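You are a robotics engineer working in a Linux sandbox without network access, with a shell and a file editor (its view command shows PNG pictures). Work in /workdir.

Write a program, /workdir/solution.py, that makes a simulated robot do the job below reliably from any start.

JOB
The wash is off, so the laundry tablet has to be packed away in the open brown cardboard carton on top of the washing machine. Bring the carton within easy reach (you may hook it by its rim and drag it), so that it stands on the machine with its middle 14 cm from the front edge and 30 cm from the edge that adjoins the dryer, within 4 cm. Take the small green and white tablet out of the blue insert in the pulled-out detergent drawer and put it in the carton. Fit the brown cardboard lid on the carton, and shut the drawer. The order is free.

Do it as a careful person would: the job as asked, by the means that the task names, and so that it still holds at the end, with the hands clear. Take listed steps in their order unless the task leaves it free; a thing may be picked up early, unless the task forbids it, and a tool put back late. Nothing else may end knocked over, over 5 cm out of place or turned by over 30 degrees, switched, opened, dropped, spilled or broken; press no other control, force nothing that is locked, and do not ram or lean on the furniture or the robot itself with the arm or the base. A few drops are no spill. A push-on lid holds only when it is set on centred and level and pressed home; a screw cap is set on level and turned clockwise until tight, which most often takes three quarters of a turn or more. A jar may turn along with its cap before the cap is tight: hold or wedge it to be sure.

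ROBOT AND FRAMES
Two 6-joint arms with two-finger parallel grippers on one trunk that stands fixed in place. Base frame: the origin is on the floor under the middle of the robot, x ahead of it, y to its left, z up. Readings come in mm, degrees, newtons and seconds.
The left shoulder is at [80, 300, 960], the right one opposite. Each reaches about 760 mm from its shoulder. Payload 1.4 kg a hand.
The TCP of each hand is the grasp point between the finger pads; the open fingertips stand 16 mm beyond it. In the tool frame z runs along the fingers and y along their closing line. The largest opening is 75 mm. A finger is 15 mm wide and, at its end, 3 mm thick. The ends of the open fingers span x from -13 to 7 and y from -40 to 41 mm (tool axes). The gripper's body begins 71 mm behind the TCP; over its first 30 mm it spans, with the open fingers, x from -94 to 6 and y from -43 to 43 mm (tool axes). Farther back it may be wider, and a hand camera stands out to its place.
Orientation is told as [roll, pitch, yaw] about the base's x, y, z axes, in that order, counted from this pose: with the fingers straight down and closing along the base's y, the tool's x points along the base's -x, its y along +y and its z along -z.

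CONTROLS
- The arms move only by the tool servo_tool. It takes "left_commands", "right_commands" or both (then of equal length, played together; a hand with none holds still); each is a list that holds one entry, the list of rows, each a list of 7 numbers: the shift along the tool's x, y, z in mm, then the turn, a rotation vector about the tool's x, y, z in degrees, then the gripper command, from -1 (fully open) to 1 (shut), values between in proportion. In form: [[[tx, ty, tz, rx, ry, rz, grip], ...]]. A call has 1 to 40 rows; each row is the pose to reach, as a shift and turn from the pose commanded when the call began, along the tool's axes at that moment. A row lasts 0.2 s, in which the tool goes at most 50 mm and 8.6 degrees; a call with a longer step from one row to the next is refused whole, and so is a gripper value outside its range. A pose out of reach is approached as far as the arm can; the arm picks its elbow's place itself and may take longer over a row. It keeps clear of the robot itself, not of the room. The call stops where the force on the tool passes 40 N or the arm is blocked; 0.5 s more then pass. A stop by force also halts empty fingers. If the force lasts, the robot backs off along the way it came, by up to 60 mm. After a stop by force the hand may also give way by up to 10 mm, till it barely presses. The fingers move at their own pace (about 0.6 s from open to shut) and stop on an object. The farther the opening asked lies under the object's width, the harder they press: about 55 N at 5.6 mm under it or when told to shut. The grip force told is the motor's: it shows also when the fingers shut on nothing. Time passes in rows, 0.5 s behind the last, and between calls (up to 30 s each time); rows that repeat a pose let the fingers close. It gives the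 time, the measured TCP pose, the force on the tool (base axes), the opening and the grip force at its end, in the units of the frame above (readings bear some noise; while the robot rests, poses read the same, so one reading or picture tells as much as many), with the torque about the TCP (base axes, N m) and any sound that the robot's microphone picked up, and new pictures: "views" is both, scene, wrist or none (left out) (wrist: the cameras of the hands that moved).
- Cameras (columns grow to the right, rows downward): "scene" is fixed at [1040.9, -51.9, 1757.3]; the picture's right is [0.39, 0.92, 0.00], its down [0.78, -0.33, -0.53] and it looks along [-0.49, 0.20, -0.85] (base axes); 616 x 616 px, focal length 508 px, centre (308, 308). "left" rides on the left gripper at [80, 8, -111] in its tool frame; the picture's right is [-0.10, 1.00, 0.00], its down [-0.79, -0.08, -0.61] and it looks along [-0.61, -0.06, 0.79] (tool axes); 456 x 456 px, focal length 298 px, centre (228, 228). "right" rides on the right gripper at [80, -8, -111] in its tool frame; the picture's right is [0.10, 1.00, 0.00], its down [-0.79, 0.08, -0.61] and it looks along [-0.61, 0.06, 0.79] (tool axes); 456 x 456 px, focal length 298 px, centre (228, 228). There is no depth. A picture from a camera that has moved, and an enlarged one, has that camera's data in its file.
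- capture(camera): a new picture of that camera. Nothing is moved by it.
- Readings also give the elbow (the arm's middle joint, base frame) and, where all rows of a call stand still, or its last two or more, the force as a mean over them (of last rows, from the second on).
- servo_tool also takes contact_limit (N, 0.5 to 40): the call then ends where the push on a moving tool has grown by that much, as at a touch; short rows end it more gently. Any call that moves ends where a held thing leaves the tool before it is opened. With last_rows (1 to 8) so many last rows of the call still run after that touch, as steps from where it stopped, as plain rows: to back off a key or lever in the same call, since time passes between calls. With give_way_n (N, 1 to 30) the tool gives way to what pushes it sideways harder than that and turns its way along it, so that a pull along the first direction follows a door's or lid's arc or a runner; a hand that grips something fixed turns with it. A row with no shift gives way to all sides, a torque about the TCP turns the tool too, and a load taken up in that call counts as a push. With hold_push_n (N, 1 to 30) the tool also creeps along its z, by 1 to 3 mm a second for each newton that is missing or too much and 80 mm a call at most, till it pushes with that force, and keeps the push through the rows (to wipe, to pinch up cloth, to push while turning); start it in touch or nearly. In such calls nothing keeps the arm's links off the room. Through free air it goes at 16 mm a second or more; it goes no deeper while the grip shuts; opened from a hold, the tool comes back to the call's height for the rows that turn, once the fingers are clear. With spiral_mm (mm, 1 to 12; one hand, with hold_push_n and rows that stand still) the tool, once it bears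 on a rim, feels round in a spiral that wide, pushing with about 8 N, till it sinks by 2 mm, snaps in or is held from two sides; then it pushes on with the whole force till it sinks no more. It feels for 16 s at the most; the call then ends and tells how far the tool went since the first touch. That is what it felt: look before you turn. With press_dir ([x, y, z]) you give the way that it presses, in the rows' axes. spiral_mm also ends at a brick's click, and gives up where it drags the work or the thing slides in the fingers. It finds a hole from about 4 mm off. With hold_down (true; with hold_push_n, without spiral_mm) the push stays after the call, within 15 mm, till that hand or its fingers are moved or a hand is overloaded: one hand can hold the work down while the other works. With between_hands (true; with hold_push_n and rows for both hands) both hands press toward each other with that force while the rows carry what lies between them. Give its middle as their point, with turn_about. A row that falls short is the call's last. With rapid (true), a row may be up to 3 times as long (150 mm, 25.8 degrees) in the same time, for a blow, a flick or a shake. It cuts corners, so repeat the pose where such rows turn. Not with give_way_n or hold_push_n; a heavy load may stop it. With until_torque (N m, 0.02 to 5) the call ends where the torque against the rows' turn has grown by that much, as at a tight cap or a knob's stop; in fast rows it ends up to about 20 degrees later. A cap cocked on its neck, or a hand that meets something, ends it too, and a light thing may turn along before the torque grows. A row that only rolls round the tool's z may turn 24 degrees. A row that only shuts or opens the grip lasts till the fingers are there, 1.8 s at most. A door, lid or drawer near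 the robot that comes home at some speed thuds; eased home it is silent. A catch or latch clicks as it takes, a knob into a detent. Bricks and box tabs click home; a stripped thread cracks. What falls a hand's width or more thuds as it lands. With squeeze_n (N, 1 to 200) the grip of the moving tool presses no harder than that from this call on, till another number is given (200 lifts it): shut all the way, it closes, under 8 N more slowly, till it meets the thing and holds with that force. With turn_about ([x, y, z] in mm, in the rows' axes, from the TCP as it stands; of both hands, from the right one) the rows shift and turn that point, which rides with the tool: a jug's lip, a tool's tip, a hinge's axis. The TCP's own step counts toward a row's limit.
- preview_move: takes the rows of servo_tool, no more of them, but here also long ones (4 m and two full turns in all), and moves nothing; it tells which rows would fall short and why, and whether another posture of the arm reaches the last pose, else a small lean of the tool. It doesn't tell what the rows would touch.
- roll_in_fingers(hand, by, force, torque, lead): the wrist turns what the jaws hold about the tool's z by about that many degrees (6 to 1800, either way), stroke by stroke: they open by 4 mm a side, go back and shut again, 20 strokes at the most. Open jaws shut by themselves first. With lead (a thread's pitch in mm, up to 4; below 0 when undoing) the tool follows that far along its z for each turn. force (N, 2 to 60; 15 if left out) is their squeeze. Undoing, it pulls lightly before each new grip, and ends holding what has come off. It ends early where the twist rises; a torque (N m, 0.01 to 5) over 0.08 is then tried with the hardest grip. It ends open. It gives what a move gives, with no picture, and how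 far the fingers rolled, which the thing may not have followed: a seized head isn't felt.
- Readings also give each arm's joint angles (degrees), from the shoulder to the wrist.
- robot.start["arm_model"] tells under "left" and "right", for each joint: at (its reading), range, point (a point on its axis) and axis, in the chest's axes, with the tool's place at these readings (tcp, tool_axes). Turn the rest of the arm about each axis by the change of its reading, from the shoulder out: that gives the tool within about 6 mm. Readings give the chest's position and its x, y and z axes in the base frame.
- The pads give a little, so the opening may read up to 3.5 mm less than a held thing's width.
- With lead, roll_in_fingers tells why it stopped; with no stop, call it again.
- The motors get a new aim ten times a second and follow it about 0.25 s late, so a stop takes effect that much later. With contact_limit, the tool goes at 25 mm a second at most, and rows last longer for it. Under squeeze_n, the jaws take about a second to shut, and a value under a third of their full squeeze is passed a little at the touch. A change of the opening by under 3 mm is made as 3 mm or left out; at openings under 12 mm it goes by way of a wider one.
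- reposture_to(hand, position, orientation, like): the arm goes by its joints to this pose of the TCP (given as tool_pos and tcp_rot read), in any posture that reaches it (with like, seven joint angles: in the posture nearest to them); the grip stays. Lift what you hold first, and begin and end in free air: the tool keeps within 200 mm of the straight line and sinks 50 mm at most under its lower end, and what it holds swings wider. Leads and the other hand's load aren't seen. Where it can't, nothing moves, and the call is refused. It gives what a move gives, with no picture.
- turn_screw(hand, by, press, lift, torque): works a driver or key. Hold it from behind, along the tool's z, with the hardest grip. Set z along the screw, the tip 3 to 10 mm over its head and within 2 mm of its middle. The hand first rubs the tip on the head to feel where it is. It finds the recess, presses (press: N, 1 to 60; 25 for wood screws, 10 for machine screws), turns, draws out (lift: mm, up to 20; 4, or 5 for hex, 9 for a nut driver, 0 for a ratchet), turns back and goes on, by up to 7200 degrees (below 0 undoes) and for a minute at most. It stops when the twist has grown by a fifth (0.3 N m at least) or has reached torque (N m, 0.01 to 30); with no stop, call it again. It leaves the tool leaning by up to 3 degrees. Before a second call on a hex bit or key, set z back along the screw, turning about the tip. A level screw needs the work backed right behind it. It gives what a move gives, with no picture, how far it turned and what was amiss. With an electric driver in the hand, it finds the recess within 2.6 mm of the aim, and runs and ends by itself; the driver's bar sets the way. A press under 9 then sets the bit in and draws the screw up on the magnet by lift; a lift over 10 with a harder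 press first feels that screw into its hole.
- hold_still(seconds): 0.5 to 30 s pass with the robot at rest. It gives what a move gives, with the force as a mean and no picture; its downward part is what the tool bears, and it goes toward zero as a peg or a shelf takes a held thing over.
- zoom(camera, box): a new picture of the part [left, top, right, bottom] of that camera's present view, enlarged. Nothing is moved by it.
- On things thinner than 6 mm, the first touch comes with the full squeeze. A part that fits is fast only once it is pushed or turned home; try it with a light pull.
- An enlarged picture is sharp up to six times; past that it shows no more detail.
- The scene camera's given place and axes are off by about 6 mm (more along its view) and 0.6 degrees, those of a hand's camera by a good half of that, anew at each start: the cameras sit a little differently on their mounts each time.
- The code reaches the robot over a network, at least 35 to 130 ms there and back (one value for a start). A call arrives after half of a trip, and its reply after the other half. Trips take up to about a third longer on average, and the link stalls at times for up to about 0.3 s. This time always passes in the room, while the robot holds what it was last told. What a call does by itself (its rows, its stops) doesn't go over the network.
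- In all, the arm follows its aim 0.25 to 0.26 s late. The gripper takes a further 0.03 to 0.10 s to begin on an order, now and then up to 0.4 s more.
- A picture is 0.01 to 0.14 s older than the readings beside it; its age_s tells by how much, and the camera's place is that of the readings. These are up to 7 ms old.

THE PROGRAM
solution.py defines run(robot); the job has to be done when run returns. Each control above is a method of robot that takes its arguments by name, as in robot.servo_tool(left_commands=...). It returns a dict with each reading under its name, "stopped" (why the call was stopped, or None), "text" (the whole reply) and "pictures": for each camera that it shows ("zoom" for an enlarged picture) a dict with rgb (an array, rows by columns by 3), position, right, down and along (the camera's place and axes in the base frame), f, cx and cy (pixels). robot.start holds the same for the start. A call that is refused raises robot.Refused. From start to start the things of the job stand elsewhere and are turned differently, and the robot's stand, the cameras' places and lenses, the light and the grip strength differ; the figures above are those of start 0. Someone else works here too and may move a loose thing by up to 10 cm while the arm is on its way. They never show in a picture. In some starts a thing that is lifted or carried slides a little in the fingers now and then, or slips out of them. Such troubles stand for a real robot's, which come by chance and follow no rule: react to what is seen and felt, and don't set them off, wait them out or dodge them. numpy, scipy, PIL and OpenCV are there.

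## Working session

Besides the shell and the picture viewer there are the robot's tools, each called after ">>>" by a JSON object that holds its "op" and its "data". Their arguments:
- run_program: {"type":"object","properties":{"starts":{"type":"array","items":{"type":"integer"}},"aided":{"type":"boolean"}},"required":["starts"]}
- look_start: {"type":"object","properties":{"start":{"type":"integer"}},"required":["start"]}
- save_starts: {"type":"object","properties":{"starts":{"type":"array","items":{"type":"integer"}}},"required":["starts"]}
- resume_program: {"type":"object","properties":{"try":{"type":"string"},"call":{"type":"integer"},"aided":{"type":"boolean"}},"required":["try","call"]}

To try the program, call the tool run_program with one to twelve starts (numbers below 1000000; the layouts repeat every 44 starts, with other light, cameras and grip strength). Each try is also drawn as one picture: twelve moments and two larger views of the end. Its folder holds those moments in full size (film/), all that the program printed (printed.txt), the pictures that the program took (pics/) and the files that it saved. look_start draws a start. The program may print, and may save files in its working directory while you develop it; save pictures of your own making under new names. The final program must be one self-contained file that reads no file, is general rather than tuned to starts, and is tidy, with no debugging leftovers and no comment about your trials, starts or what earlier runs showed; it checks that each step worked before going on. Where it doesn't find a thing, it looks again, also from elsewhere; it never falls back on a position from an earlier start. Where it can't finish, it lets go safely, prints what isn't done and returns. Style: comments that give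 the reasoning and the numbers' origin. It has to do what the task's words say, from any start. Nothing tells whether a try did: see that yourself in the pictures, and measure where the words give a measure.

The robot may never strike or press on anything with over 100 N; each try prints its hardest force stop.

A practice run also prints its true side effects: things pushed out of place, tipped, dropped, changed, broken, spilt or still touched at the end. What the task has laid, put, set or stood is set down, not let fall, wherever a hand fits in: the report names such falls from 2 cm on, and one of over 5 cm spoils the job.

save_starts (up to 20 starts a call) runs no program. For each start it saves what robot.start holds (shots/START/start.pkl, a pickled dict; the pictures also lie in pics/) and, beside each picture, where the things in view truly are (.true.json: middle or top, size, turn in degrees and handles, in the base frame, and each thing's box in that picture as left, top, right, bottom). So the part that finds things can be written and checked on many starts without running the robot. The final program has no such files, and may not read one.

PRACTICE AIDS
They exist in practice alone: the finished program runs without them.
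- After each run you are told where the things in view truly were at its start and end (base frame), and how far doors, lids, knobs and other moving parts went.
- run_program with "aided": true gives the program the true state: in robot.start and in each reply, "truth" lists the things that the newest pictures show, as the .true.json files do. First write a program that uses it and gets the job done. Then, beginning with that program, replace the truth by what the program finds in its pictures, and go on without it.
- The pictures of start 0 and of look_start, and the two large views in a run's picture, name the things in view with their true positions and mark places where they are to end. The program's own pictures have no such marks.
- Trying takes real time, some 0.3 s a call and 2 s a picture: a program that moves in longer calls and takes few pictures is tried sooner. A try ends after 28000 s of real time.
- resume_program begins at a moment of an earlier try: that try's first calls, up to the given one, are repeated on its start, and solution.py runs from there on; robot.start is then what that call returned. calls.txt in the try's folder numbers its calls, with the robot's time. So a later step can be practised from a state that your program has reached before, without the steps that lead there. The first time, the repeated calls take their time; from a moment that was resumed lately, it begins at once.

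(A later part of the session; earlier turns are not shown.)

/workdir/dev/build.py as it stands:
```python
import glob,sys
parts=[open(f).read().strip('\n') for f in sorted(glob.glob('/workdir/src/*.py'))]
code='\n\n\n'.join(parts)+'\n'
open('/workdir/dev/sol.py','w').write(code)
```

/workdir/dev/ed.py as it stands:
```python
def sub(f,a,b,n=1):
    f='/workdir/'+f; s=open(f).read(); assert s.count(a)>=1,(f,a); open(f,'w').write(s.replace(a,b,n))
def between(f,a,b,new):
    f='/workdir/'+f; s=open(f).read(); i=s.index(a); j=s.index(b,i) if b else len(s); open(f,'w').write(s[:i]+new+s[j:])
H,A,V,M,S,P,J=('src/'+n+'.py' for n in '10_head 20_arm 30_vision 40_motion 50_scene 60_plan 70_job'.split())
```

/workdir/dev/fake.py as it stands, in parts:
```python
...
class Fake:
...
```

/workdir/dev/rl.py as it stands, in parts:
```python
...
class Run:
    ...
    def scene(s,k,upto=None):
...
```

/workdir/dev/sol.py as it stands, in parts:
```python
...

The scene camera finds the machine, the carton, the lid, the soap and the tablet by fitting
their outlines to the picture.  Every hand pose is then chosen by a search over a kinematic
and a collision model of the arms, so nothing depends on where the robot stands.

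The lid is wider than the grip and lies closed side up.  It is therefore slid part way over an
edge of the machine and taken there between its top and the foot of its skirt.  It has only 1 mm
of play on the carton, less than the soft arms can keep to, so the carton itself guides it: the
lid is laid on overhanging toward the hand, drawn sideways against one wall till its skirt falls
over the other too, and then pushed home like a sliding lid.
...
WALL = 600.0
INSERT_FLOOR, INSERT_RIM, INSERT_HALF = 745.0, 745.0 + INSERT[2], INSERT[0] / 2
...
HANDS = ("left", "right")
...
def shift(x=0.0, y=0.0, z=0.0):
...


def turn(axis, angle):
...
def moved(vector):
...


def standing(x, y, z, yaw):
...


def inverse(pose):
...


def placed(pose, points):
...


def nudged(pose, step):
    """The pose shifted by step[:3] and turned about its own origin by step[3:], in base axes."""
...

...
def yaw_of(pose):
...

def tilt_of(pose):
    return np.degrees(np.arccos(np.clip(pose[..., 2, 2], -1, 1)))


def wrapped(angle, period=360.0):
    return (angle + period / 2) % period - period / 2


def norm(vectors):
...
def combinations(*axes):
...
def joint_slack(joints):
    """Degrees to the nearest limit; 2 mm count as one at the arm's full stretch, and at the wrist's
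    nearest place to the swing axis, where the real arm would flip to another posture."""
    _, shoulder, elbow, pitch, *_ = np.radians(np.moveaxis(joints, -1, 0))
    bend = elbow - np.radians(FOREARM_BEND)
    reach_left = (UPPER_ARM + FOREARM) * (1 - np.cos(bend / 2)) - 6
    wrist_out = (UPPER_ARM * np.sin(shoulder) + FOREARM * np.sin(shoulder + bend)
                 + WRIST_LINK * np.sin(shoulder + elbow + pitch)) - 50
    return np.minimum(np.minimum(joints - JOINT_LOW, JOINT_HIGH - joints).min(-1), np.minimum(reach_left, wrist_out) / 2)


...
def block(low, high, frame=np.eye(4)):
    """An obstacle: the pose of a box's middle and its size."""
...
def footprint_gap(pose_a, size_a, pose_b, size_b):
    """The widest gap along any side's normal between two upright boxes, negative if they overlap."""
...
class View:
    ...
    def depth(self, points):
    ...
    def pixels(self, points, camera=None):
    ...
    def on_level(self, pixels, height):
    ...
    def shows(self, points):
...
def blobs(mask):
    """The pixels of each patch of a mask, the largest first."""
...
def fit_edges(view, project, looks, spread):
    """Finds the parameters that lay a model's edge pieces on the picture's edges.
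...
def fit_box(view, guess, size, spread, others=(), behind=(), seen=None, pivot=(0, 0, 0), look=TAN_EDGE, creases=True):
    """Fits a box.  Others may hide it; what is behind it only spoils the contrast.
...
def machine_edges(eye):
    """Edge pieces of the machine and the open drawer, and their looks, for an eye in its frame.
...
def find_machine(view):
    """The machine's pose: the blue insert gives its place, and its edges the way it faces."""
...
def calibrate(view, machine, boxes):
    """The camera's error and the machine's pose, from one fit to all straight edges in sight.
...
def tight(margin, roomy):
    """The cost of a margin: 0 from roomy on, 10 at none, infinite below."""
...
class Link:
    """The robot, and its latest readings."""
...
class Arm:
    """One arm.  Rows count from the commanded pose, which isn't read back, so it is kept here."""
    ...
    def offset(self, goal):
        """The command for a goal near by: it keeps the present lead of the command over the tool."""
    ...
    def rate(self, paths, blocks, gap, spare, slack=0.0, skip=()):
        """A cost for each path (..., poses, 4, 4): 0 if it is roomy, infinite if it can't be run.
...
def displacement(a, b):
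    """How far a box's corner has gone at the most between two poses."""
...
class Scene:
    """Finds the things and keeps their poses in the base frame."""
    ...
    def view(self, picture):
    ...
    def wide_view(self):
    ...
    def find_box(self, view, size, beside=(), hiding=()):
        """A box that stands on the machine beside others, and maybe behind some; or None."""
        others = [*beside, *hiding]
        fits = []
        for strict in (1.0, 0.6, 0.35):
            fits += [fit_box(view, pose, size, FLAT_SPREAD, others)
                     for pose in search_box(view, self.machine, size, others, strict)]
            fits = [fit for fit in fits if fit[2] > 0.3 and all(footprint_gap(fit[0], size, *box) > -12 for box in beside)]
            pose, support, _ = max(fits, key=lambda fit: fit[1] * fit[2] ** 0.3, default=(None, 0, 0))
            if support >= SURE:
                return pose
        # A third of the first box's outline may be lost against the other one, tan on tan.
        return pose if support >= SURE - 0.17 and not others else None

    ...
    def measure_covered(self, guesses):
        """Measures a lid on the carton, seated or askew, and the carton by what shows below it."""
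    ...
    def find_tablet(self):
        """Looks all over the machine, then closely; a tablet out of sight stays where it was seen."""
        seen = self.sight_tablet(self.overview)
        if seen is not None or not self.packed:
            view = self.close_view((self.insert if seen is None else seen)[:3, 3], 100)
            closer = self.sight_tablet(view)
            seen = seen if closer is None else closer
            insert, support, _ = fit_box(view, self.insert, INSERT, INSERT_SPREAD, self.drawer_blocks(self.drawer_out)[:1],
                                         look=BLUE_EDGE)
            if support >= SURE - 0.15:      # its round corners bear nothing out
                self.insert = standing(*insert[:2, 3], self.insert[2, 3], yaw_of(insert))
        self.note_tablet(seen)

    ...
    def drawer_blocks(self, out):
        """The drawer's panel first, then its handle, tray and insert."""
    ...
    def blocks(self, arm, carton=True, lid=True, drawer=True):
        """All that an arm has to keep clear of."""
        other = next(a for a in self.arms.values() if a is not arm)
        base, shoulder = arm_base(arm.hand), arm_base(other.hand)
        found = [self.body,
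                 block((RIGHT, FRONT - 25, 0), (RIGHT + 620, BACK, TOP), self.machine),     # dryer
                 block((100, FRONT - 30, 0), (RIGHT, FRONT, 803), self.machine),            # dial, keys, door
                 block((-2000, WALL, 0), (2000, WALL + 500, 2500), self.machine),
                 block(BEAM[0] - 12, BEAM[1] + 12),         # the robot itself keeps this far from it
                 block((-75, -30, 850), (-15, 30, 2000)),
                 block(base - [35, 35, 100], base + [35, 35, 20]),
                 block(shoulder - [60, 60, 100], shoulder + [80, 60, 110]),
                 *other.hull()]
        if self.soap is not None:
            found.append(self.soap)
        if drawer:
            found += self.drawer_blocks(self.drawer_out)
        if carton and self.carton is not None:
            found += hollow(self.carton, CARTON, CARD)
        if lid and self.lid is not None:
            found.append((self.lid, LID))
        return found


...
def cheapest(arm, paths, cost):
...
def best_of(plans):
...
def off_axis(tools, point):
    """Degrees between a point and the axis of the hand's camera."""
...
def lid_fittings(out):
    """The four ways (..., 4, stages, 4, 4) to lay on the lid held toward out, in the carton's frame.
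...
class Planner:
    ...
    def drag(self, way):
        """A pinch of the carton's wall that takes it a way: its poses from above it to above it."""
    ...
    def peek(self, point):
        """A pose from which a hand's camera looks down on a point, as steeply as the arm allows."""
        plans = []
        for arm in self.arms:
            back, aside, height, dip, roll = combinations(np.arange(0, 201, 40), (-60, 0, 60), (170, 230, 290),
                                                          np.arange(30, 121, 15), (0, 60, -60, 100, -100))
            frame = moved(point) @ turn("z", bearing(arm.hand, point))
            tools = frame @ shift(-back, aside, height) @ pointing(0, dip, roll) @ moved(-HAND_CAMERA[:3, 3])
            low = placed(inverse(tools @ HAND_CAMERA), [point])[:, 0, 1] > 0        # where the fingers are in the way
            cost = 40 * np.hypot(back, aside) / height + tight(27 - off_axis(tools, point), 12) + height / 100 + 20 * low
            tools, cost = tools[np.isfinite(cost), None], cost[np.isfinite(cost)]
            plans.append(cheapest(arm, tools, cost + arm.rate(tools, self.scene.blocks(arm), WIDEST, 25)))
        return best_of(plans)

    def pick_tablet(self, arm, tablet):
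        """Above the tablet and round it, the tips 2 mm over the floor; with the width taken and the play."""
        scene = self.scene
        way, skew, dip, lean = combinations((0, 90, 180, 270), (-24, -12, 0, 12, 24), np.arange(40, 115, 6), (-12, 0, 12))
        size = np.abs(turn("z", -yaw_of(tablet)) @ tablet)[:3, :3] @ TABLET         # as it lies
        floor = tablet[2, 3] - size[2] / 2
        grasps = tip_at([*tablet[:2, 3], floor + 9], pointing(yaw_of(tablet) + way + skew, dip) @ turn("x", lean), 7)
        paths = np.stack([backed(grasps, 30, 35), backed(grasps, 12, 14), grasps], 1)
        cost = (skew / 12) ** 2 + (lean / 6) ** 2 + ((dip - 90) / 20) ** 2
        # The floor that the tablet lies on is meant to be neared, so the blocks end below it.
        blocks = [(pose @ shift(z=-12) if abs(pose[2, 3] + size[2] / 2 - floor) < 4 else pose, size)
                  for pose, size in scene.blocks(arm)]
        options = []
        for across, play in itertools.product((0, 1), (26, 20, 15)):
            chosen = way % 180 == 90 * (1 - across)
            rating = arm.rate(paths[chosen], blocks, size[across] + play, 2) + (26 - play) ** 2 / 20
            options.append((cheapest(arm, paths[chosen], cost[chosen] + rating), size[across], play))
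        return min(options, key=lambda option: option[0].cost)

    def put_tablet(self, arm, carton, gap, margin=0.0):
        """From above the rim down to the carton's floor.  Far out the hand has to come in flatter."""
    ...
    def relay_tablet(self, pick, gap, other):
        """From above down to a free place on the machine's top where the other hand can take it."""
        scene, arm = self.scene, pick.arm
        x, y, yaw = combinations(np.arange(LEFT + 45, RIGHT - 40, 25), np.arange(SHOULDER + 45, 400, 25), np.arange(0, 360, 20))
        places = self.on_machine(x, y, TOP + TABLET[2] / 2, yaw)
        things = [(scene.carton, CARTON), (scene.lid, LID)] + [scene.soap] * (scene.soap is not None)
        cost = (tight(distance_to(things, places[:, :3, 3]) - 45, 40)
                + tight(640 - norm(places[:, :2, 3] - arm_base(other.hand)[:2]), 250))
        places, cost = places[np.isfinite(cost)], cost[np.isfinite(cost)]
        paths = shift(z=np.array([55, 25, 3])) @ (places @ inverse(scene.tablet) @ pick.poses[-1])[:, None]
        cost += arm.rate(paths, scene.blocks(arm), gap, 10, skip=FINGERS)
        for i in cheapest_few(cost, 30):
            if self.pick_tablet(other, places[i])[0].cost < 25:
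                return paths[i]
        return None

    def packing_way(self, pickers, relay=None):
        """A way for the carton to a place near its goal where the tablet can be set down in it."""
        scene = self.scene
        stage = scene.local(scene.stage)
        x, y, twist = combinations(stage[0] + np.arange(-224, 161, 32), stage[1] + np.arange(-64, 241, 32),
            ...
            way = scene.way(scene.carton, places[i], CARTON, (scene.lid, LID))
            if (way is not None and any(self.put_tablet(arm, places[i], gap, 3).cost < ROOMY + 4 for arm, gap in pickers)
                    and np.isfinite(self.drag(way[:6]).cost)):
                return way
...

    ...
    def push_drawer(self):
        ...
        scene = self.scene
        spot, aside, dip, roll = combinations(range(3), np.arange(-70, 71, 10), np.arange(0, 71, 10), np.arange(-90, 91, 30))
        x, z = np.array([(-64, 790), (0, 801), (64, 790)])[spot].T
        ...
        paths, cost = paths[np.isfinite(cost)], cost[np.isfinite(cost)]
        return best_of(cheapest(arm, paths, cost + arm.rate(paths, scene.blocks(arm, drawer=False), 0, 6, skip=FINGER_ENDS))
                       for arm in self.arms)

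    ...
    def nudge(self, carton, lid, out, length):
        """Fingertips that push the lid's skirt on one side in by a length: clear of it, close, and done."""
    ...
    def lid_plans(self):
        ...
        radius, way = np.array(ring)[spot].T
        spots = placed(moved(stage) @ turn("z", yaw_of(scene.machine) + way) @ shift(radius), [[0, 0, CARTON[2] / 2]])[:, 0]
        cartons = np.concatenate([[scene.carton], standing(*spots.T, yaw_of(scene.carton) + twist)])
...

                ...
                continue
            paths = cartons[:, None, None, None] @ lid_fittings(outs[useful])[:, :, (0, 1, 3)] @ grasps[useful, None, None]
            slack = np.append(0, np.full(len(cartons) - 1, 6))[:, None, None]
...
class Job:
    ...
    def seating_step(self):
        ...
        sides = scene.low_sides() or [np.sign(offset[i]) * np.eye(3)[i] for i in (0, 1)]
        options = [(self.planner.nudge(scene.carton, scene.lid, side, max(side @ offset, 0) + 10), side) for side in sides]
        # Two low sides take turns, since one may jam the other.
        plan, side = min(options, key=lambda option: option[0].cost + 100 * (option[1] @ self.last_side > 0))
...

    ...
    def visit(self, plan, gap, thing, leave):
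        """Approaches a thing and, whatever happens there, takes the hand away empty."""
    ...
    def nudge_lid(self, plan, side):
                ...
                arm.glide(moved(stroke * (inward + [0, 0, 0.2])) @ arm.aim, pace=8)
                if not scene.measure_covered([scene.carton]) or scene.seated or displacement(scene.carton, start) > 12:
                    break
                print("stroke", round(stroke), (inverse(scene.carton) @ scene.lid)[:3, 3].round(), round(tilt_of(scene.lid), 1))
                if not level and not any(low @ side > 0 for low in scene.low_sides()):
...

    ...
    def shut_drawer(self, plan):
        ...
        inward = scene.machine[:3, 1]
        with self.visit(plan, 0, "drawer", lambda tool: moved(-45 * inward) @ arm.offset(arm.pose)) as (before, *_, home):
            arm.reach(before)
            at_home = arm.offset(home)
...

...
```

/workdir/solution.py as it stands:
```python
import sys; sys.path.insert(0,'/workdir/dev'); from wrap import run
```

```bash
cd /workdir/dev; cat > e1.py <<'EOF'
from ed import *
between(V,'def find_machine(view):','def calibrate(','''def find_machine(view):
    """The machine's pose: the blue insert gives its place, and its edges the way it faces."""
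    smooth = cv2.GaussianBlur(view.blue, (0, 0), 1.5)
    best, best_score = None, 0.55
    for patch in blobs(cv2.morphologyEx(np.uint8(smooth > 0.09), cv2.MORPH_CLOSE, np.ones((9, 9))))[:3]:
        spot = view.on_level(patch.mean(0), (INSERT_FLOOR + INSERT_RIM) / 2)
        if len(patch) < (50 * view.focal / view.depth(spot)) ** 2:
            continue
        for pose in standing(spot[0], spot[1], 0, np.arange(0, 360, 5.0)):
            ends, looks = machine_edges(placed(inverse(pose), [view.eye])[0])
            used = view.shows(placed(pose, ends)).all(1)
            if used.sum() < 20:
                continue
            step, support = fit_edges(view, lambda s: view.pixels(placed(nudged(pose, s), ends[used])),
                                      looks[used], [12, 12, 5, 0.4, 0.4, 3])
            if support.mean() > best_score:
                best, best_score = nudged(pose, step * [1, 1, 0, 0, 0, 1]), support.mean()
    return best


''')
EOF
python3 e1.py; python3 build.py; cat fake.py; cat > t30.py <<'EOF'
from fake import *
import sys
def scores(view):
    smooth = cv2.GaussianBlur(view.blue, (0, 0), 1.5); out=[]
    for patch in blobs(cv2.morphologyEx(np.uint8(smooth > 0.09), cv2.MORPH_CLOSE, np.ones((9, 9))))[:3]:
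        spot = view.on_level(patch.mean(0), (INSERT_FLOOR + INSERT_RIM) / 2)
        if len(patch) < (50 * view.focal / view.depth(spot)) ** 2: continue
        for pose in standing(spot[0], spot[1], 0, np.arange(0, 360, 5.0)):
            ends, looks = machine_edges(placed(inverse(pose), [view.eye])[0])
            used = view.shows(placed(pose, ends)).all(1)
            if used.sum() < 20: continue
            step, support = fit_edges(view, lambda s: view.pixels(placed(nudged(pose, s), ends[used])), looks[used], [12, 12, 5, 0.4, 0.4, 3])
            out.append((support.mean(),used.sum(),nudged(pose, step * [1, 1, 0, 0, 0, 1]),len(patch)/(50 * view.focal / view.depth(spot)) ** 2))
    return out
for i in range(int(sys.argv[1]),60,2):
    r=Fake(i); l=Link(r); arms={h:Arm(l,h) for h in HANDS}; sc=Scene(l,arms); T=r.T
    t=T['laundry tablet']; M=standing(*t['centre'][:2],0,t['yaw']+90)
    o=scores(sc.wide_view())
    good=[x for x in o if abs(wrapped(yaw_of(x[2])-yaw_of(M)))<4 and norm(x[2][:3,3]-M[:3,3])<30]
    bad=[x for x in o if not(abs(wrapped(yaw_of(x[2])-yaw_of(M)))<4 and norm(x[2][:3,3]-M[:3,3])<30)]
    g=max(good,key=lambda x:x[0]); b=max(bad,key=lambda x:x[0])
    print(i,round(g[0],2),g[1],'patch',round(g[3],1),'| bad',round(b[0],2),b[1],round(wrapped(yaw_of(b[2])-yaw_of(M))),flush=True)
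EOF
export OMP_NUM_THREADS=1; (python3 t30.py 0 > o0.txt & python3 t30.py 1 > o1.txt; wait); cat o0.txt o1.txt | sort -k2 -n | head -20;  cat o0.txt o1.txt | sort -k8 -n -r | head -12
```

```text
from sol import *
import viz, kin, copy
class Fake:
    "replays a saved start; zooms are cut from the wide picture"
    class Refused(Exception): pass
    def __init__(s,i): s.start,s.T=viz.load(i)
    def capture(s,camera): return {'pictures':s.start['pictures']}
    def zoom(s,camera,box):
        p=dict(s.start['pictures'][camera]); k=616/(box[2]-box[0])
        p['rgb']=cv2.resize(p['rgb'][box[1]:box[3],box[0]:box[2]],(616,616),interpolation=cv2.INTER_CUBIC)
        p['f']*=k; p['cx']=(p['cx']-box[0])*k; p['cy']=(p['cy']-box[1])*k
        return {'pictures':{'zoom':p}}
def e(p,t): return (np.append(p[:2,3]-t['centre'][:2],wrapped(yaw_of(p)-t['yaw'],180)) if p is not None else np.full(3,99.))
if __name__=='__main__':
    import sys
    for i in range(int(sys.argv[1]),60,2):
        r=Fake(i); l=Link(r); arms={h:Arm(l,h) for h in HANDS}; sc=Scene(l,arms); T=r.T
        assert sc.locate(); sc.carton,sc.lid=sc.sight_boxes(); sc.sight_soap()
        tab=sc.sight_tablet(sc.close_view(sc.machine[:3,3]+[0,0,760],100))
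        so=T.get('laundry soap bar')
        print(i,*np.concatenate([e(sc.machine@turn('z',90),T['laundry tablet']),e(sc.carton,T['keepsake box']),e(sc.lid,T['keepsake box lid']),e(tab,T['laundry tablet'])]).round(1),'#',None if sc.soap is None else (sc.local(sc.soap[0][:3,3]).round()[:2],sc.soap[1].round()[:2]), e(sc.soap[0],so).round() if so and sc.soap else '')
22 0.85 94 patch 5.0 | bad 0.6 41 -89
37 0.85 77 patch 6.2 | bad 0.62 20 -175
8 0.85 80 patch 5.4 | bad 0.55 42 -89
20 0.86 83 patch 5.0 | bad 0.78 83 0
24 0.86 80 patch 4.8 | bad 0.64 82 138
3 0.86 72 patch 4.7 | bad 0.66 41 -88
32 0.88 89 patch 5.5 | bad 0.53 51 -180
38 0.88 94 patch 4.8 | bad 0.67 82 81
48 0.88 77 patch 5.0 | bad 0.69 21 -179
17 0.89 86 patch 5.0 | bad 0.67 37 -89
27 0.89 76 patch 5.1 | bad 0.6 37 180
52 0.89 82 patch 4.8 | bad 0.64 40 -90
12 0.9 76 patch 5.2 | bad 0.62 40 -88
18 0.9 91 patch 5.1 | bad 0.51 42 -89
25 0.9 92 patch 5.2 | bad 0.56 43 -180
23 0.91 88 patch 5.0 | bad 0.59 23 -93
26 0.91 74 patch 5.3 | bad 0.4 56 -177
50 0.91 90 patch 5.5 | bad 0.59 49 -89
14 0.92 82 patch 5.4 | bad 0.61 71 -103
15 0.92 84 patch 5.3 | bad 0.7 53 -180
20 0.86 83 patch 5.0 | bad 0.78 83 0
2 0.94 74 patch 5.2 | bad 0.75 43 -180
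29 0.93 76 patch 5.2 | bad 0.71 36 -90
15 0.92 84 patch 5.3 | bad 0.7 53 -180
48 0.88 77 patch 5.0 | bad 0.69 21 -179
31 0.93 85 patch 5.2 | bad 0.68 22 -154
38 0.88 94 patch 4.8 | bad 0.67 82 81
17 0.89 86 patch 5.0 | bad 0.67 37 -89
3 0.86 72 patch 4.7 | bad 0.66 41 -88
52 0.89 82 patch 4.8 | bad 0.64 40 -90
24 0.86 80 patch 4.8 | bad 0.64 82 138
6 0.92 87 patch 4.4 | bad 0.63 41 -89Traceback (most recent call last):
  File "/workdir/dev/t30.py", line 21, in <module>
    g=max(good,key=lambda x:x[0]); b=max(bad,key=lambda x:x[0])
ValueError: max() iterable argument is empty
```

```bash
cd /workdir/dev; tail -n 2 o0.txt o1.txt; sed -i 's/g=max(good,key=lambda x:x\[0\])/g=max(good,key=lambda x:x[0],default=(0,0,0,0))/; s/round(wrapped(yaw_of(b\[2\])-yaw_of(M))),flush/round(wrapped(yaw_of(b[2])-yaw_of(M))),(inverse(M)@b[2])[:2,3].round(),flush/; s/range(int(sys.argv\[1\]),60,2)/eval(sys.argv[1])/' t30.py; export OMP_NUM_THREADS=1; L=$(tail -n1 o1.txt | cut -d' ' -f1); python3 t30.py "[20,*range($L+2,60,2)]"
```

```text
==> o0.txt <==
56 0.96 90 patch 5.1 | bad 0.41 76 -1
58 0.95 81 patch 5.9 | bad 0.55 47 90

==> o1.txt <==
37 0.85 77 patch 6.2 | bad 0.62 20 -175
39 0.95 73 patch 5.1 | bad 0.46 48 -91
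20 0.86 83 patch 5.0 | bad 0.78 83 0 [-12. -28.]
41 0 0 patch 0 | bad 1.0 94 1 [ 11. -36.]
43 0.88 89 patch 5.0 | bad 0.7 26 -64 [-2132.  -849.]
45 0.94 82 patch 4.2 | bad 0.65 21 -180 [ 9. 25.]
47 0.9 83 patch 5.3 | bad 0.58 35 -179 [35.  3.]
49 0.91 82 patch 5.2 | bad 0.66 82 114 [3823. 1108.]
51 0.95 82 patch 5.6 | bad 0.43 77 89 [-11.  -2.]
53 0.93 72 patch 5.1 | bad 0.62 42 -88 [ 9. -9.]
55 0.97 88 patch 5.1 | bad 0.64 48 -180 [20.  8.]
57 0.98 93 patch 5.5 | bad 0.36 36 -170 [-4. -2.]
59 0.84 61 patch 4.8 | bad 0.74 51 179 [11. 38.]
```

```bash
cd /workdir/dev; cat > e1.py <<'EOF'
from ed import *
sub(V,'best, best_score = None, 0.55','best, best_score = None, 0.5')
sub(V,'''        if len(patch) < (50 * view.focal / view.depth(spot)) ** 2:
            continue''','''        if len(patch) < (50 * view.focal / view.depth(spot)) ** 2 or norm(spot[:2]) > 1200:
            continue                        # too small for the insert, or far out of reach''')
sub(V,'''            if support.mean() > best_score:
                best, best_score = nudged(pose, step * [1, 1, 0, 0, 0, 1]), support.mean()''','''            score = support.sum() / (len(support) + 15)     # a few pieces may be borne out by chance
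            if score > best_score:
                best, best_score = nudged(pose, step * [1, 1, 0, 0, 0, 1]), score''')
sub(S,'''                 block((-2000, WALL, 0), (2000, WALL + 500, 2500), self.machine),''','''                 # With the fingertips truly in place, the wrist may still be 20 mm from where it is read.
                 block((-2000, WALL - 20, 0), (2000, WALL + 500, 2500), self.machine),''')
EOF
python3 e1.py; python3 build.py; export OMP_NUM_THREADS=1; (python3 t5.py 0 > o0.txt & python3 t5.py 1 > o1.txt; wait); grep -v strict o0.txt o1.txt
```

```text
o0.txt:24 [ 1.  1. -0.] [-0.  2. -0.] [-3.  0. -2.] [ -3.   0. -16.]
o0.txt:28 [-0.  1.  0.] [-2.  1. -0.] [-4. -1. 14.] [-5. -1. 14.]
o0.txt:58 [-5. -8.  0.] [-3. -4. -0.] [-4. -2.  1.] [-4. -2.  1.]
o1.txt:19 [ 1.  0. -0.] [0. 1. 0.] [-2. -1.  0.] [-2. -1. 14.]
o1.txt:49 [ -3. -12.  -0.] [-2. -9.  0.] [-3. -6. -1.] [-3. -6.  1.]
```

```bash
cd /workdir/dev; export OMP_NUM_THREADS=1; (python3 plansim.py 'range(0,44,2)' > p0.txt & python3 plansim.py 'range(1,44,2)' > p1.txt; wait); grep -c LID p0.txt p1.txt; grep -h FAIL p0.txt p1.txt; grep -hE '^(21|27|29|5|14|15) ' p0.txt p1.txt
```

```text
p0.txt:22
p1.txt:22
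14 3s carton(256,287,-23) lid(22,231,-64) M[593.  38.] | slide 11 (-20,170,-64) r c15 dip40 q[18, 3, -3] | pick w40+20 r c20 dip52 q[25, 9, -11] put r c10 dip58 q[40, -16, 72] | drawer l c2 dip10 q[-40, -38, -82] v0.97 | drag 11 (190,229,-38) r c2 dip51 q[32, 15, -19] | LID l c16 dip12 q[-45, -11, -88] off 14 G[ 97. -55.] fit0 N1/6/0/inf
5 5s carton(274,482,-6) lid(2,400,-50) M[593.  38.] | slide 11 (-40,190,-50) r c30 dip31 q[5, 5, -93] | drag 11 (190,229,24) r c6 dip27 q[14, -30, 17] | pick w40+20 r c20 dip52 q[25, 9, -11] put r c6 dip58 q[40, -9, 14] | drawer l c2 dip10 q[-40, -36, -23] v0.97 | slide 11 (10,134,-50) r c29 dip31 q[13, -25, 16] | drag 11 (190,229,51) r c2 dip45 q[21, -16, 16] | LID l c2 dip3 q[-57, 39, 88] off 16 G[97.  0.] fit2 N0/1/inf/7
15 4s carton(356,349,87) lid(18,194,58) M[593.  38.] | slide 11 (-60,230,58) r c26 dip31 q[-16, 5, 87] | pick w40+20 r c20 dip52 q[25, 9, -11] put r c9 dip52 q[29, 19, -71] | drawer l c2 dip10 q[-40, -36, -23] v0.97 | slide 11 (-10,154,60) r c25 dip31 q[0, 3, 88] | drag 11 (200,229,72) r c2 dip51 q[48, 33, -54] | LID l c5 dip3 q[-57, -44, 93] off 22 G[97. 19.] fit9 N0/0/inf/16
21 3s carton(354,466,88) lid(78,343,-60) M[468. 315.] | drag 11 (261,367,-62) l c4 dip33 q[16, -10, 7] | pick w40+20 l c9 dip88 q[44, 1, -39] put l c7 dip52 q[30, 10, -14] | drawer r c15 dip0 q[-45, 52, 0] v0.87 | slide 11 (10,134,-60) l c1 dip78 q[50, -3, 16] | drag 11 (179,215,-34) l c2 dip51 q[33, 5, -7] | drag 11 (175,239,-31) l c1 dip69 q[54, -6, 15] | LID l c37 dip12 q[-53, 65, 63] off 7 G[ 87. -67.] fit9 N4/40/2/12
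27 2s carton(191,404,72) lid(-21,338,81) M[468. 315.] | pick w40+20 l c9 dip88 q[44, 1, -39] put l c3 dip58 q[36, -17, 29] | drawer r c15 dip0 q[-45, 52, 0] v0.87 | slide 11 (50,124,81) l c3 dip78 q[45, -5, 22] | drag 11 (221,239,-63) l c2 dip39 q[7, -22, 19] | LID l c125 dip12 q[-76, 55, 72] off 44 G[ 86. -67.] fit5 N0/14/4/inf
29 3s carton(252,467,68) lid(31,434,-77) M[468. 315.] | pick w40+20 l c9 dip88 q[44, 1, -39] put l c7 dip52 q[30, -9, 56] | drawer r c15 dip0 q[-45, 52, 0] v0.87 | slide 11 (-10,124,-77) l c4 dip78 q[49, -5, 24] | drag 11 (179,215,-37) l c14 dip21 q[-15, -38, 17] | LID l c81 dip12 q[-79, 54, 73] off 24 G[-88.  67.] fit5 N3/42/1/11
```

```bash
cd /workdir/dev; export OMP_NUM_THREADS=1; sed -i 's/WALL - 20, 0)/WALL - 0, 0)/' sol.py; python3 plansim.py '[21,27,29]'; python3 build.py; for f in /workdir/runs/03[3-6]*; do s=${f##*_}; s=${s//[a-z]/}; m=$((10#$s % 44)); if [ $m = 21 -o $m = 27 -o $m = 29 ]; then echo $f; grep -E '^\[|Setback' $f/notes.txt | sed -E 's/ carton\[.*->/ ->/'; fi; done
```

```text
21 3s carton(354,466,88) lid(78,343,-60) M[468. 315.] | drag 11 (261,367,-62) l c4 dip33 q[16, -10, 7] | pick w40+20 l c9 dip88 q[44, 1, -39] put l c7 dip52 q[30, 10, -14] | drawer r c15 dip0 q[-45, 52, 0] v0.87 | slide 11 (10,134,-60) l c1 dip78 q[50, -3, 16] | drag 11 (179,215,-34) l c2 dip51 q[33, 5, -7] | drag 11 (175,239,-31) l c1 dip69 q[54, -6, 15] | LID l c37 dip12 q[-53, 65, 63] off 7 G[ 87. -67.] fit9 N4/40/2/11
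27 3s carton(191,404,72) lid(-21,338,81) M[468. 315.] | pick w40+20 l c9 dip88 q[44, 1, -39] put l c3 dip58 q[36, -17, 29] | drawer r c15 dip0 q[-45, 52, 0] v0.87 | slide 11 (50,124,81) l c3 dip78 q[45, -5, 22] | drag 11 (221,239,-63) l c2 dip39 q[7, -22, 19] | LID l c125 dip12 q[-76, 55, 72] off 44 G[ 86. -67.] fit5 N0/14/4/inf
29 2s carton(252,467,68) lid(31,434,-77) M[468. 315.] | pick w40+20 l c9 dip88 q[44, 1, -39] put l c7 dip52 q[30, -9, 56] | drawer r c15 dip0 q[-45, 52, 0] v0.87 | slide 11 (-10,124,-77) l c4 dip78 q[49, -5, 24] | drag 11 (179,215,-37) l c14 dip21 q[-15, -38, 17] | LID l c81 dip12 q[-79, 54, 73] off 24 G[-88.  67.] fit5 N3/42/1/11
/workdir/runs/034_start109
[10] C(354,467,88) L(78,343,-60) -> drag_carton left c4 dip33 to (261,431,88) 0s
[29] C(259,431,88) L(78,343,-60) -> pack_tablet left c9 dip88 0s
Setback: the held thing has left the tool
[50] C(259,430,88) L(76,343,-60) -> pack_tablet left c10 dip62 0s
Setback: stopped in row 10 (left hand): the held thing left the tool; the commanded pose is now the measured one
[69] C(259,430,88) L(76,343,-60) -> pack_tablet left c3 dip64 0s
Setback: the tablet isn't where it was
[78] C(259,430,88) L(76,343,-60) -> pack_tablet left c4 dip70 0s
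/workdir/runs/035_start115
[10] C(188,406,72) L(-26,340,81) -> pack_tablet left c9 dip82 0s
Setback: the held thing has left the tool
[30] C(188,406,72) L(-26,339,81) -> pack_tablet left c16 dip67 0s
[54] C(188,406,72) L(-26,340,81) -> shut_drawer right c15 dip0 0s
[92] C(188,406,72) L(-26,339,81) -> slide_lid left c3 dip78 to (50,124,81) 1s
[110] C(188,406,72) L(48,122,80) -> drag_carton left c2 dip33 to (221,239,-63) 1s
[133] C(222,237,-64) L(47,123,80) -> put_lid_on left c123 dip12 1s
[158] C(229,227,-61) L(200,212,-61) -> nudge_lid left c1 dip12 0s
[171] C(233,229,-62) L(232,228,-62) -> press_lid left c3 dip52 0s
[185] C(233,229,-62) L(232,228,-62) -> slide_lid left c17 dip40 to (179,238,-62) 0s
[209] C(184,226,-71) L(181,226,-72) -> None  0s
/workdir/runs/035_start117
[10] C(252,471,68) L(31,434,-77) -> pack_tablet left c10 dip88 0s
Setback: something holds the hand back
[29] C(252,471,68) L(31,436,-77) -> pack_tablet left c10 dip76 0s
Setback: the held thing has left the tool
[50] C(252,471,68) L(31,436,-77) -> seek_tablet  0s
Setback: the tablet isn't to be seen
[68] C(252,471,68) L(31,436,-77) -> seek_tablet  0s
Setback: the tablet isn't to be seen
[86] C(252,471,68) L(31,434,-77) -> seek_tablet  0s
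Setback: the tablet isn't to be seen
[104] C(252,471,68) L(31,436,-77) -> seek_tablet  0s
Setback: the tablet isn't to be seen
[122] C(252,471,68) L(31,436,-77) -> seek_tablet  0s
Setback: the tablet isn't to be seen
[140] C(252,471,68) L(31,435,-77) -> seek_tablet  0s
Setback: the tablet isn't to be seen
[158] C(252,471,68) L(31,436,-77) -> seek_tablet  0s
Setback: the tablet isn't to be seen
[176] C(252,471,68) L(31,436,-77) -> seek_tablet  0s
Setback: the tablet isn't to be seen
[194] C(252,471,68) L(31,436,-77) -> seek_tablet  0s
Setback: the tablet isn't to be seen
[212] C(252,470,68) L(31,434,-77) -> seek_tablet  0s
Setback: the tablet isn't to be seen
[230] C(252,471,68) L(30,436,-77) -> seek_tablet  0s
Setback: the tablet isn't to be seen
[248] C(252,471,68) L(31,435,-77) -> seek_tablet  0s
Setback: the tablet isn't to be seen
/workdir/runs/036_start153
[12] C(354,467,88) L(77,343,-60) -> drag_carton left c4 dip33 to (261,431,88) 0s
[33] C(260,431,89) L(77,343,-60) -> pack_tablet left c9 dip88 0s
[60] C(260,431,89) L(77,343,-60) -> shut_drawer right c17 dip0 0s
[97] C(260,431,89) L(77,343,-60) -> slide_lid left c0 dip78 to (10,144,-60) 1s
Setback: the lid has been moved
[105] C(260,431,89) L(45,292,-60) -> slide_lid left c0 dip78 to (10,144,-60) 1s
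[124] C(260,431,89) L(12,143,-64) -> slide_lid left c0 dip78 to (-10,154,-64) 1s
[143] C(260,431,89) L(-12,154,-64) -> drag_carton left c12 dip27 to (175,239,-31) 1s
Setback: stopped in row 5 (left hand): the arm was blocked; the commanded pose is now the measured one
[156] C(260,431,89) L(-12,154,-64) -> drag_carton left c13 dip27 to (175,239,-31) 1s
[178] C(176,239,-31) L(-12,154,-64) -> put_lid_on left c34 dip12 1s
[204] C(187,231,-29) L(172,199,-29) -> nudge_lid left c4 dip34 0s
[218] C(191,238,-29) L(193,239,-29) -> press_lid left c3 dip65 0s
[230] C(191,238,-29) L(193,239,-29) -> None  0s
/workdir/runs/036_start161
[12] C(251,467,68) L(31,434,-77) -> pack_tablet left c9 dip88 0s
[43] C(251,467,68) L(31,434,-77) -> shut_drawer right c16 dip0 0s
[72] C(251,467,68) L(31,434,-77) -> slide_lid left c4 dip78 to (-10,124,-77) 1s
[90] C(251,467,68) L(-8,128,-77) -> drag_carton left c13 dip21 to (179,215,-37) 1s
[110] C(157,220,-37) L(-8,128,-76) -> drag_carton left c1 dip69 to (179,215,-37) 1s
[131] C(179,213,-37) L(-8,127,-76) -> put_lid_on left c79 dip12 1s
[158] C(171,225,-40) L(153,203,-41) -> nudge_lid left c3 dip22 0s
[174] C(175,229,-39) L(177,231,-39) -> press_lid left c2 dip65 0s
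[185] C(175,229,-39) L(178,231,-39) -> None  0s
```

```bash
cd /workdir/dev; cat > build.py <<'EOF'
import glob,sys,re
parts=[open(f).read().strip('\n') for f in sorted(glob.glob('/workdir/src/*.py'))]
code='\n\n\n'.join(parts)+'\n'
open('/workdir/dev/sol.py','w').write(code)
final=''.join(l for l in code.splitlines(True) if not re.match(r'\s*print\("(fix|tablet off|drawer|held change|stroke|dbg)"',l))
open('/workdir/dev/final.py','w').write(final)
EOF
python3 build.py; grep -n 'print(' final.py; awk 'length>120{print FILENAME": "FNR": "length}' ../src/*.py; cat > unused.py <<'EOF'
import ast,collections,re
src=open('final.py').read(); t=ast.parse(src)
words=collections.Counter(re.findall(r'[A-Za-z_]\w*',src))
loads=collections.Counter(n.id for n in ast.walk(t) if isinstance(n,ast.Name) and isinstance(n.ctx,ast.Load))
attrs=collections.Counter(n.attr for n in ast.walk(t) if isinstance(n,ast.Attribute) and isinstance(n.ctx,ast.Load))
for n in t.body:
    if isinstance(n,ast.Assign):
        for x in ast.walk(n):
            if isinstance(x,ast.Name) and isinstance(x.ctx,ast.Store) and not loads[x.id]: print('const',x.id)
    if isinstance(n,(ast.FunctionDef,ast.ClassDef)) and not loads[n.name]: print('def',n.name)
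    if isinstance(n,ast.ClassDef):
        for m in n.body:
            if isinstance(m,ast.FunctionDef) and not attrs[m.name] and m.name!='__init__': print('method',n.name,m.name)
    if isinstance(n,(ast.Import,ast.ImportFrom)):
        for a in n.names:
            if not loads[a.asname or a.name]: print('import',a.name)
for n in ast.walk(t):
    if isinstance(n,ast.Attribute) and isinstance(n.ctx,ast.Store) and not attrs[n.attr]: print('attr',n.attr)
    if isinstance(n,ast.FunctionDef):
        L={x.id for x in ast.walk(n) if isinstance(x,ast.Name) and isinstance(x.ctx,ast.Load)}
        S={x.id for x in ast.walk(n) if isinstance(x,ast.Name) and isinstance(x.ctx,ast.Store)}|{a.arg for a in n.args.args}
        u=S-L-{'_','self'}
        if u: print('local',n.name,u)
EOF
python3 unused.py
```

```text
2225:                print("Setback:", setback)
2239:        print("Not done: " + "; ".join(missing) if missing else "Done.")
../src/20_arm.py: 61: 121
../src/50_scene.py: 81: 123
../src/50_scene.py: 286: 123
../src/60_plan.py: 166: 121
../src/60_plan.py: 174: 122
../src/60_plan.py: 212: 128
../src/60_plan.py: 241: 121
../src/60_plan.py: 265: 125
../src/60_plan.py: 276: 124
../src/60_plan.py: 386: 124
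../src/60_plan.py: 402: 123
../src/70_job.py: 136: 123
../src/70_job.py: 338: 128
../src/70_job.py: 400: 122
def tilt_of
```

```bash
cd /workdir/dev; cat > e1.py <<'EOF'
from ed import *
sub(H,'''The scene camera finds the machine, the carton, the lid, the soap and the tablet by fitting
their outlines to the picture.  Every hand pose is then chosen by a search over a kinematic
and a collision model of the arms, so nothing depends on where the robot stands.
''','''The scene camera finds the machine, the carton, the lid, the soap and the tablet by fitting
their outlines to the picture.  Every hand pose is then chosen by a search over a kinematic
and a collision model of the arms, so nothing depends on where the robot stands.  The arms'
readings are off by up to 20 mm at the fingertips, so before each touch the hand's own camera
fits the same outlines and the aim is corrected by the difference.  After each step the scene
is looked at anew, and the next step follows from what is seen: that is both the check of the
last one and the answer to a slip, or to a thing that someone else has moved.
''')
between(H,'def tilt_of(pose):','def wrapped(','')
sub(J,', round(tilt_of(scene.lid), 1))',')')
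sub(A,'''    return np.minimum(np.minimum(joints - JOINT_LOW, JOINT_HIGH - joints).min(-1), np.minimum(reach_left, wrist_out) / 2)''',
'''    to_limits = np.minimum(joints - JOINT_LOW, JOINT_HIGH - joints).min(-1)
    return np.minimum(to_limits, np.minimum(reach_left, wrist_out) / 2)''')
sub(S,'''            fits = [fit for fit in fits if fit[2] > 0.3 and all(footprint_gap(fit[0], size, *box) > -12 for box in beside)]''',
'''            fits = [(pose, support, share) for pose, support, share in fits
                    if share > 0.3 and all(footprint_gap(pose, size, *box) > -12 for box in beside)]''')
sub(S,'''            insert, support, _ = fit_box(view, self.insert, INSERT, INSERT_SPREAD, self.drawer_blocks(self.drawer_out)[:1],
                                         look=BLUE_EDGE)''','''            panel = self.drawer_blocks(self.drawer_out)[0]
            insert, support, _ = fit_box(view, self.insert, INSERT, INSERT_SPREAD, [panel], look=BLUE_EDGE)''')
sub(P,'''            cost = 40 * np.hypot(back, aside) / height + tight(27 - off_axis(tools, point), 12) + height / 100 + 20 * low''',
'''            cost = (40 * np.hypot(back, aside) / height + tight(27 - off_axis(tools, point), 12)
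                    + height / 100 + 20 * low)''')
sub(P,'''        way, skew, dip, lean = combinations((0, 90, 180, 270), (-24, -12, 0, 12, 24), np.arange(40, 115, 6), (-12, 0, 12))''',
'''        way, skew, dip, lean = combinations((0, 90, 180, 270), (-24, -12, 0, 12, 24),
                                            np.arange(40, 115, 6), (-12, 0, 12))''')
sub(P,'''        x, y, yaw = combinations(np.arange(LEFT + 45, RIGHT - 40, 25), np.arange(SHOULDER + 45, 400, 25), np.arange(0, 360, 20))''',
'''        x, y, yaw = combinations(np.arange(LEFT + 45, RIGHT - 40, 25), np.arange(SHOULDER + 45, 400, 25),
                                 np.arange(0, 360, 20))''')
sub(P,'''            if (way is not None and any(self.put_tablet(arm, places[i], gap, 3).cost < ROOMY + 4 for arm, gap in pickers)
                    and np.isfinite(self.drag(way[:6]).cost)):''','''            puts = (self.put_tablet(arm, places[i], gap, 3).cost < ROOMY + 4 for arm, gap in pickers)
            if way is not None and any(puts) and np.isfinite(self.drag(way[:6]).cost):''')
sub(P,'''        spot, aside, dip, roll = combinations(range(3), np.arange(-70, 71, 10), np.arange(0, 71, 10), np.arange(-90, 91, 30))''',
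'''        spot, aside, dip, roll = combinations(range(3), range(-70, 71, 10), range(0, 71, 10), range(-90, 91, 30))''')
sub(P,'''        return best_of(cheapest(arm, paths, cost + arm.rate(paths, scene.blocks(arm, drawer=False), 0, 6, skip=FINGER_ENDS))
                       for arm in self.arms)''','''        ratings = [arm.rate(paths, scene.blocks(arm, drawer=False), 0, 6, skip=FINGER_ENDS) for arm in self.arms]
        return best_of(cheapest(arm, paths, cost + rating) for arm, rating in zip(self.arms, ratings))''')
sub(P,'''        spots = placed(moved(stage) @ turn("z", yaw_of(scene.machine) + way) @ shift(radius), [[0, 0, CARTON[2] / 2]])[:, 0]''',
'''        spots = (moved(stage) @ turn("z", yaw_of(scene.machine) + way) @ shift(radius, 0, CARTON[2] / 2))[:, :3, 3]''')
sub(P,'''            paths = cartons[:, None, None, None] @ lid_fittings(outs[useful])[:, :, (0, 1, 3)] @ grasps[useful, None, None]''',
'''            fittings = lid_fittings(outs[useful])[:, :, (0, 1, 3)]
            paths = cartons[:, None, None, None] @ fittings @ grasps[useful, None, None]''')
sub(J,'''        options = [(self.planner.nudge(scene.carton, scene.lid, side, max(side @ offset, 0) + 10), side) for side in sides]''',
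'''        options = [(self.planner.nudge(scene.carton, scene.lid, side, max(side @ offset, 0) + 10), side)
                   for side in sides]''')
sub(J,'''                if not scene.measure_covered([scene.carton]) or scene.seated or displacement(scene.carton, start) > 12:''',
'''                if not scene.measure_covered([scene.carton]) or scene.seated or displacement(scene.carton, start) > 12:''')
sub(J,'''        with self.visit(plan, 0, "drawer", lambda tool: moved(-45 * inward) @ arm.offset(arm.pose)) as (before, *_, home):
''','''        with self.visit(plan, 0, "drawer", lambda _: moved(-45 * inward) @ arm.offset(arm.pose)) as (before, *_, home):
''')
EOF
python3 e1.py; python3 build.py; awk 'length>120{print FILENAME": "FNR": "length}' final.py; python3 unused.py; grep -n tilt_of *.py | head; cp final.py ../solution.py; cd ..; python3 -c "import solution"
```

```text
e1.py:13:between(H,'def tilt_of(pose):','def wrapped(','')
e1.py:14:sub(J,', round(tilt_of(scene.lid), 1))',')')
exp.py:7:        print(w,(inverse(sc.carton)@sc.lid)[:3,3].round(),round(tilt_of(sc.lid),1),'truth',T['lid']['centre'],T['lid']['tilt'],T['carton']['centre'])
t12.py:16:    def er(p,k): t=R.truth(k)['keepsake box lid']; return np.append(p[:3,3]-t['centre'],[wrapped(yaw_of(p)-t['yaw'],180),tilt_of(p)-t['tilt']]).round()
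t31.py:10:        E.append([wrapped(yaw_of(p)-t['yaw'],180),wrapped(a+90*(s[1]>s[0])-t['yaw'],180),tilt_of(p),m])
t31.py:20:            print(name,k,(p[:3,3]-t['centre']).round(1),round(float(wrapped(yaw_of(p)-t['yaw'],180))),round(float(tilt_of(p))),t.get('tilt'),round(float(m),2))
toy.py:41:    def seated(s): r=s.rel(); return r[2,3]<SEAT[2,3]+3 and tilt_of(r)<1.5
toy.py:43:        r=s.rel(); c=s.get(0); return f"xy{r[:2,3]} z{r[2,3]-SEAT[2,3]:.0f} n{np.degrees(r[:2,2])} yaw{yaw_of(r):.1f} C{c[:2,3]} {yaw_of(c):.0f} t{tilt_of(c):.0f}"
toy4.py:11:    if T.rel()[2,3]<SEAT[2,3]-5 or tilt_of(T.get(0))>5: return 20,0
v1.py:9:    print(name,k,l['centre'],l['tilt'],None if lid is None else (lid[:3,3]-l['centre'],tilt_of(lid)))
```

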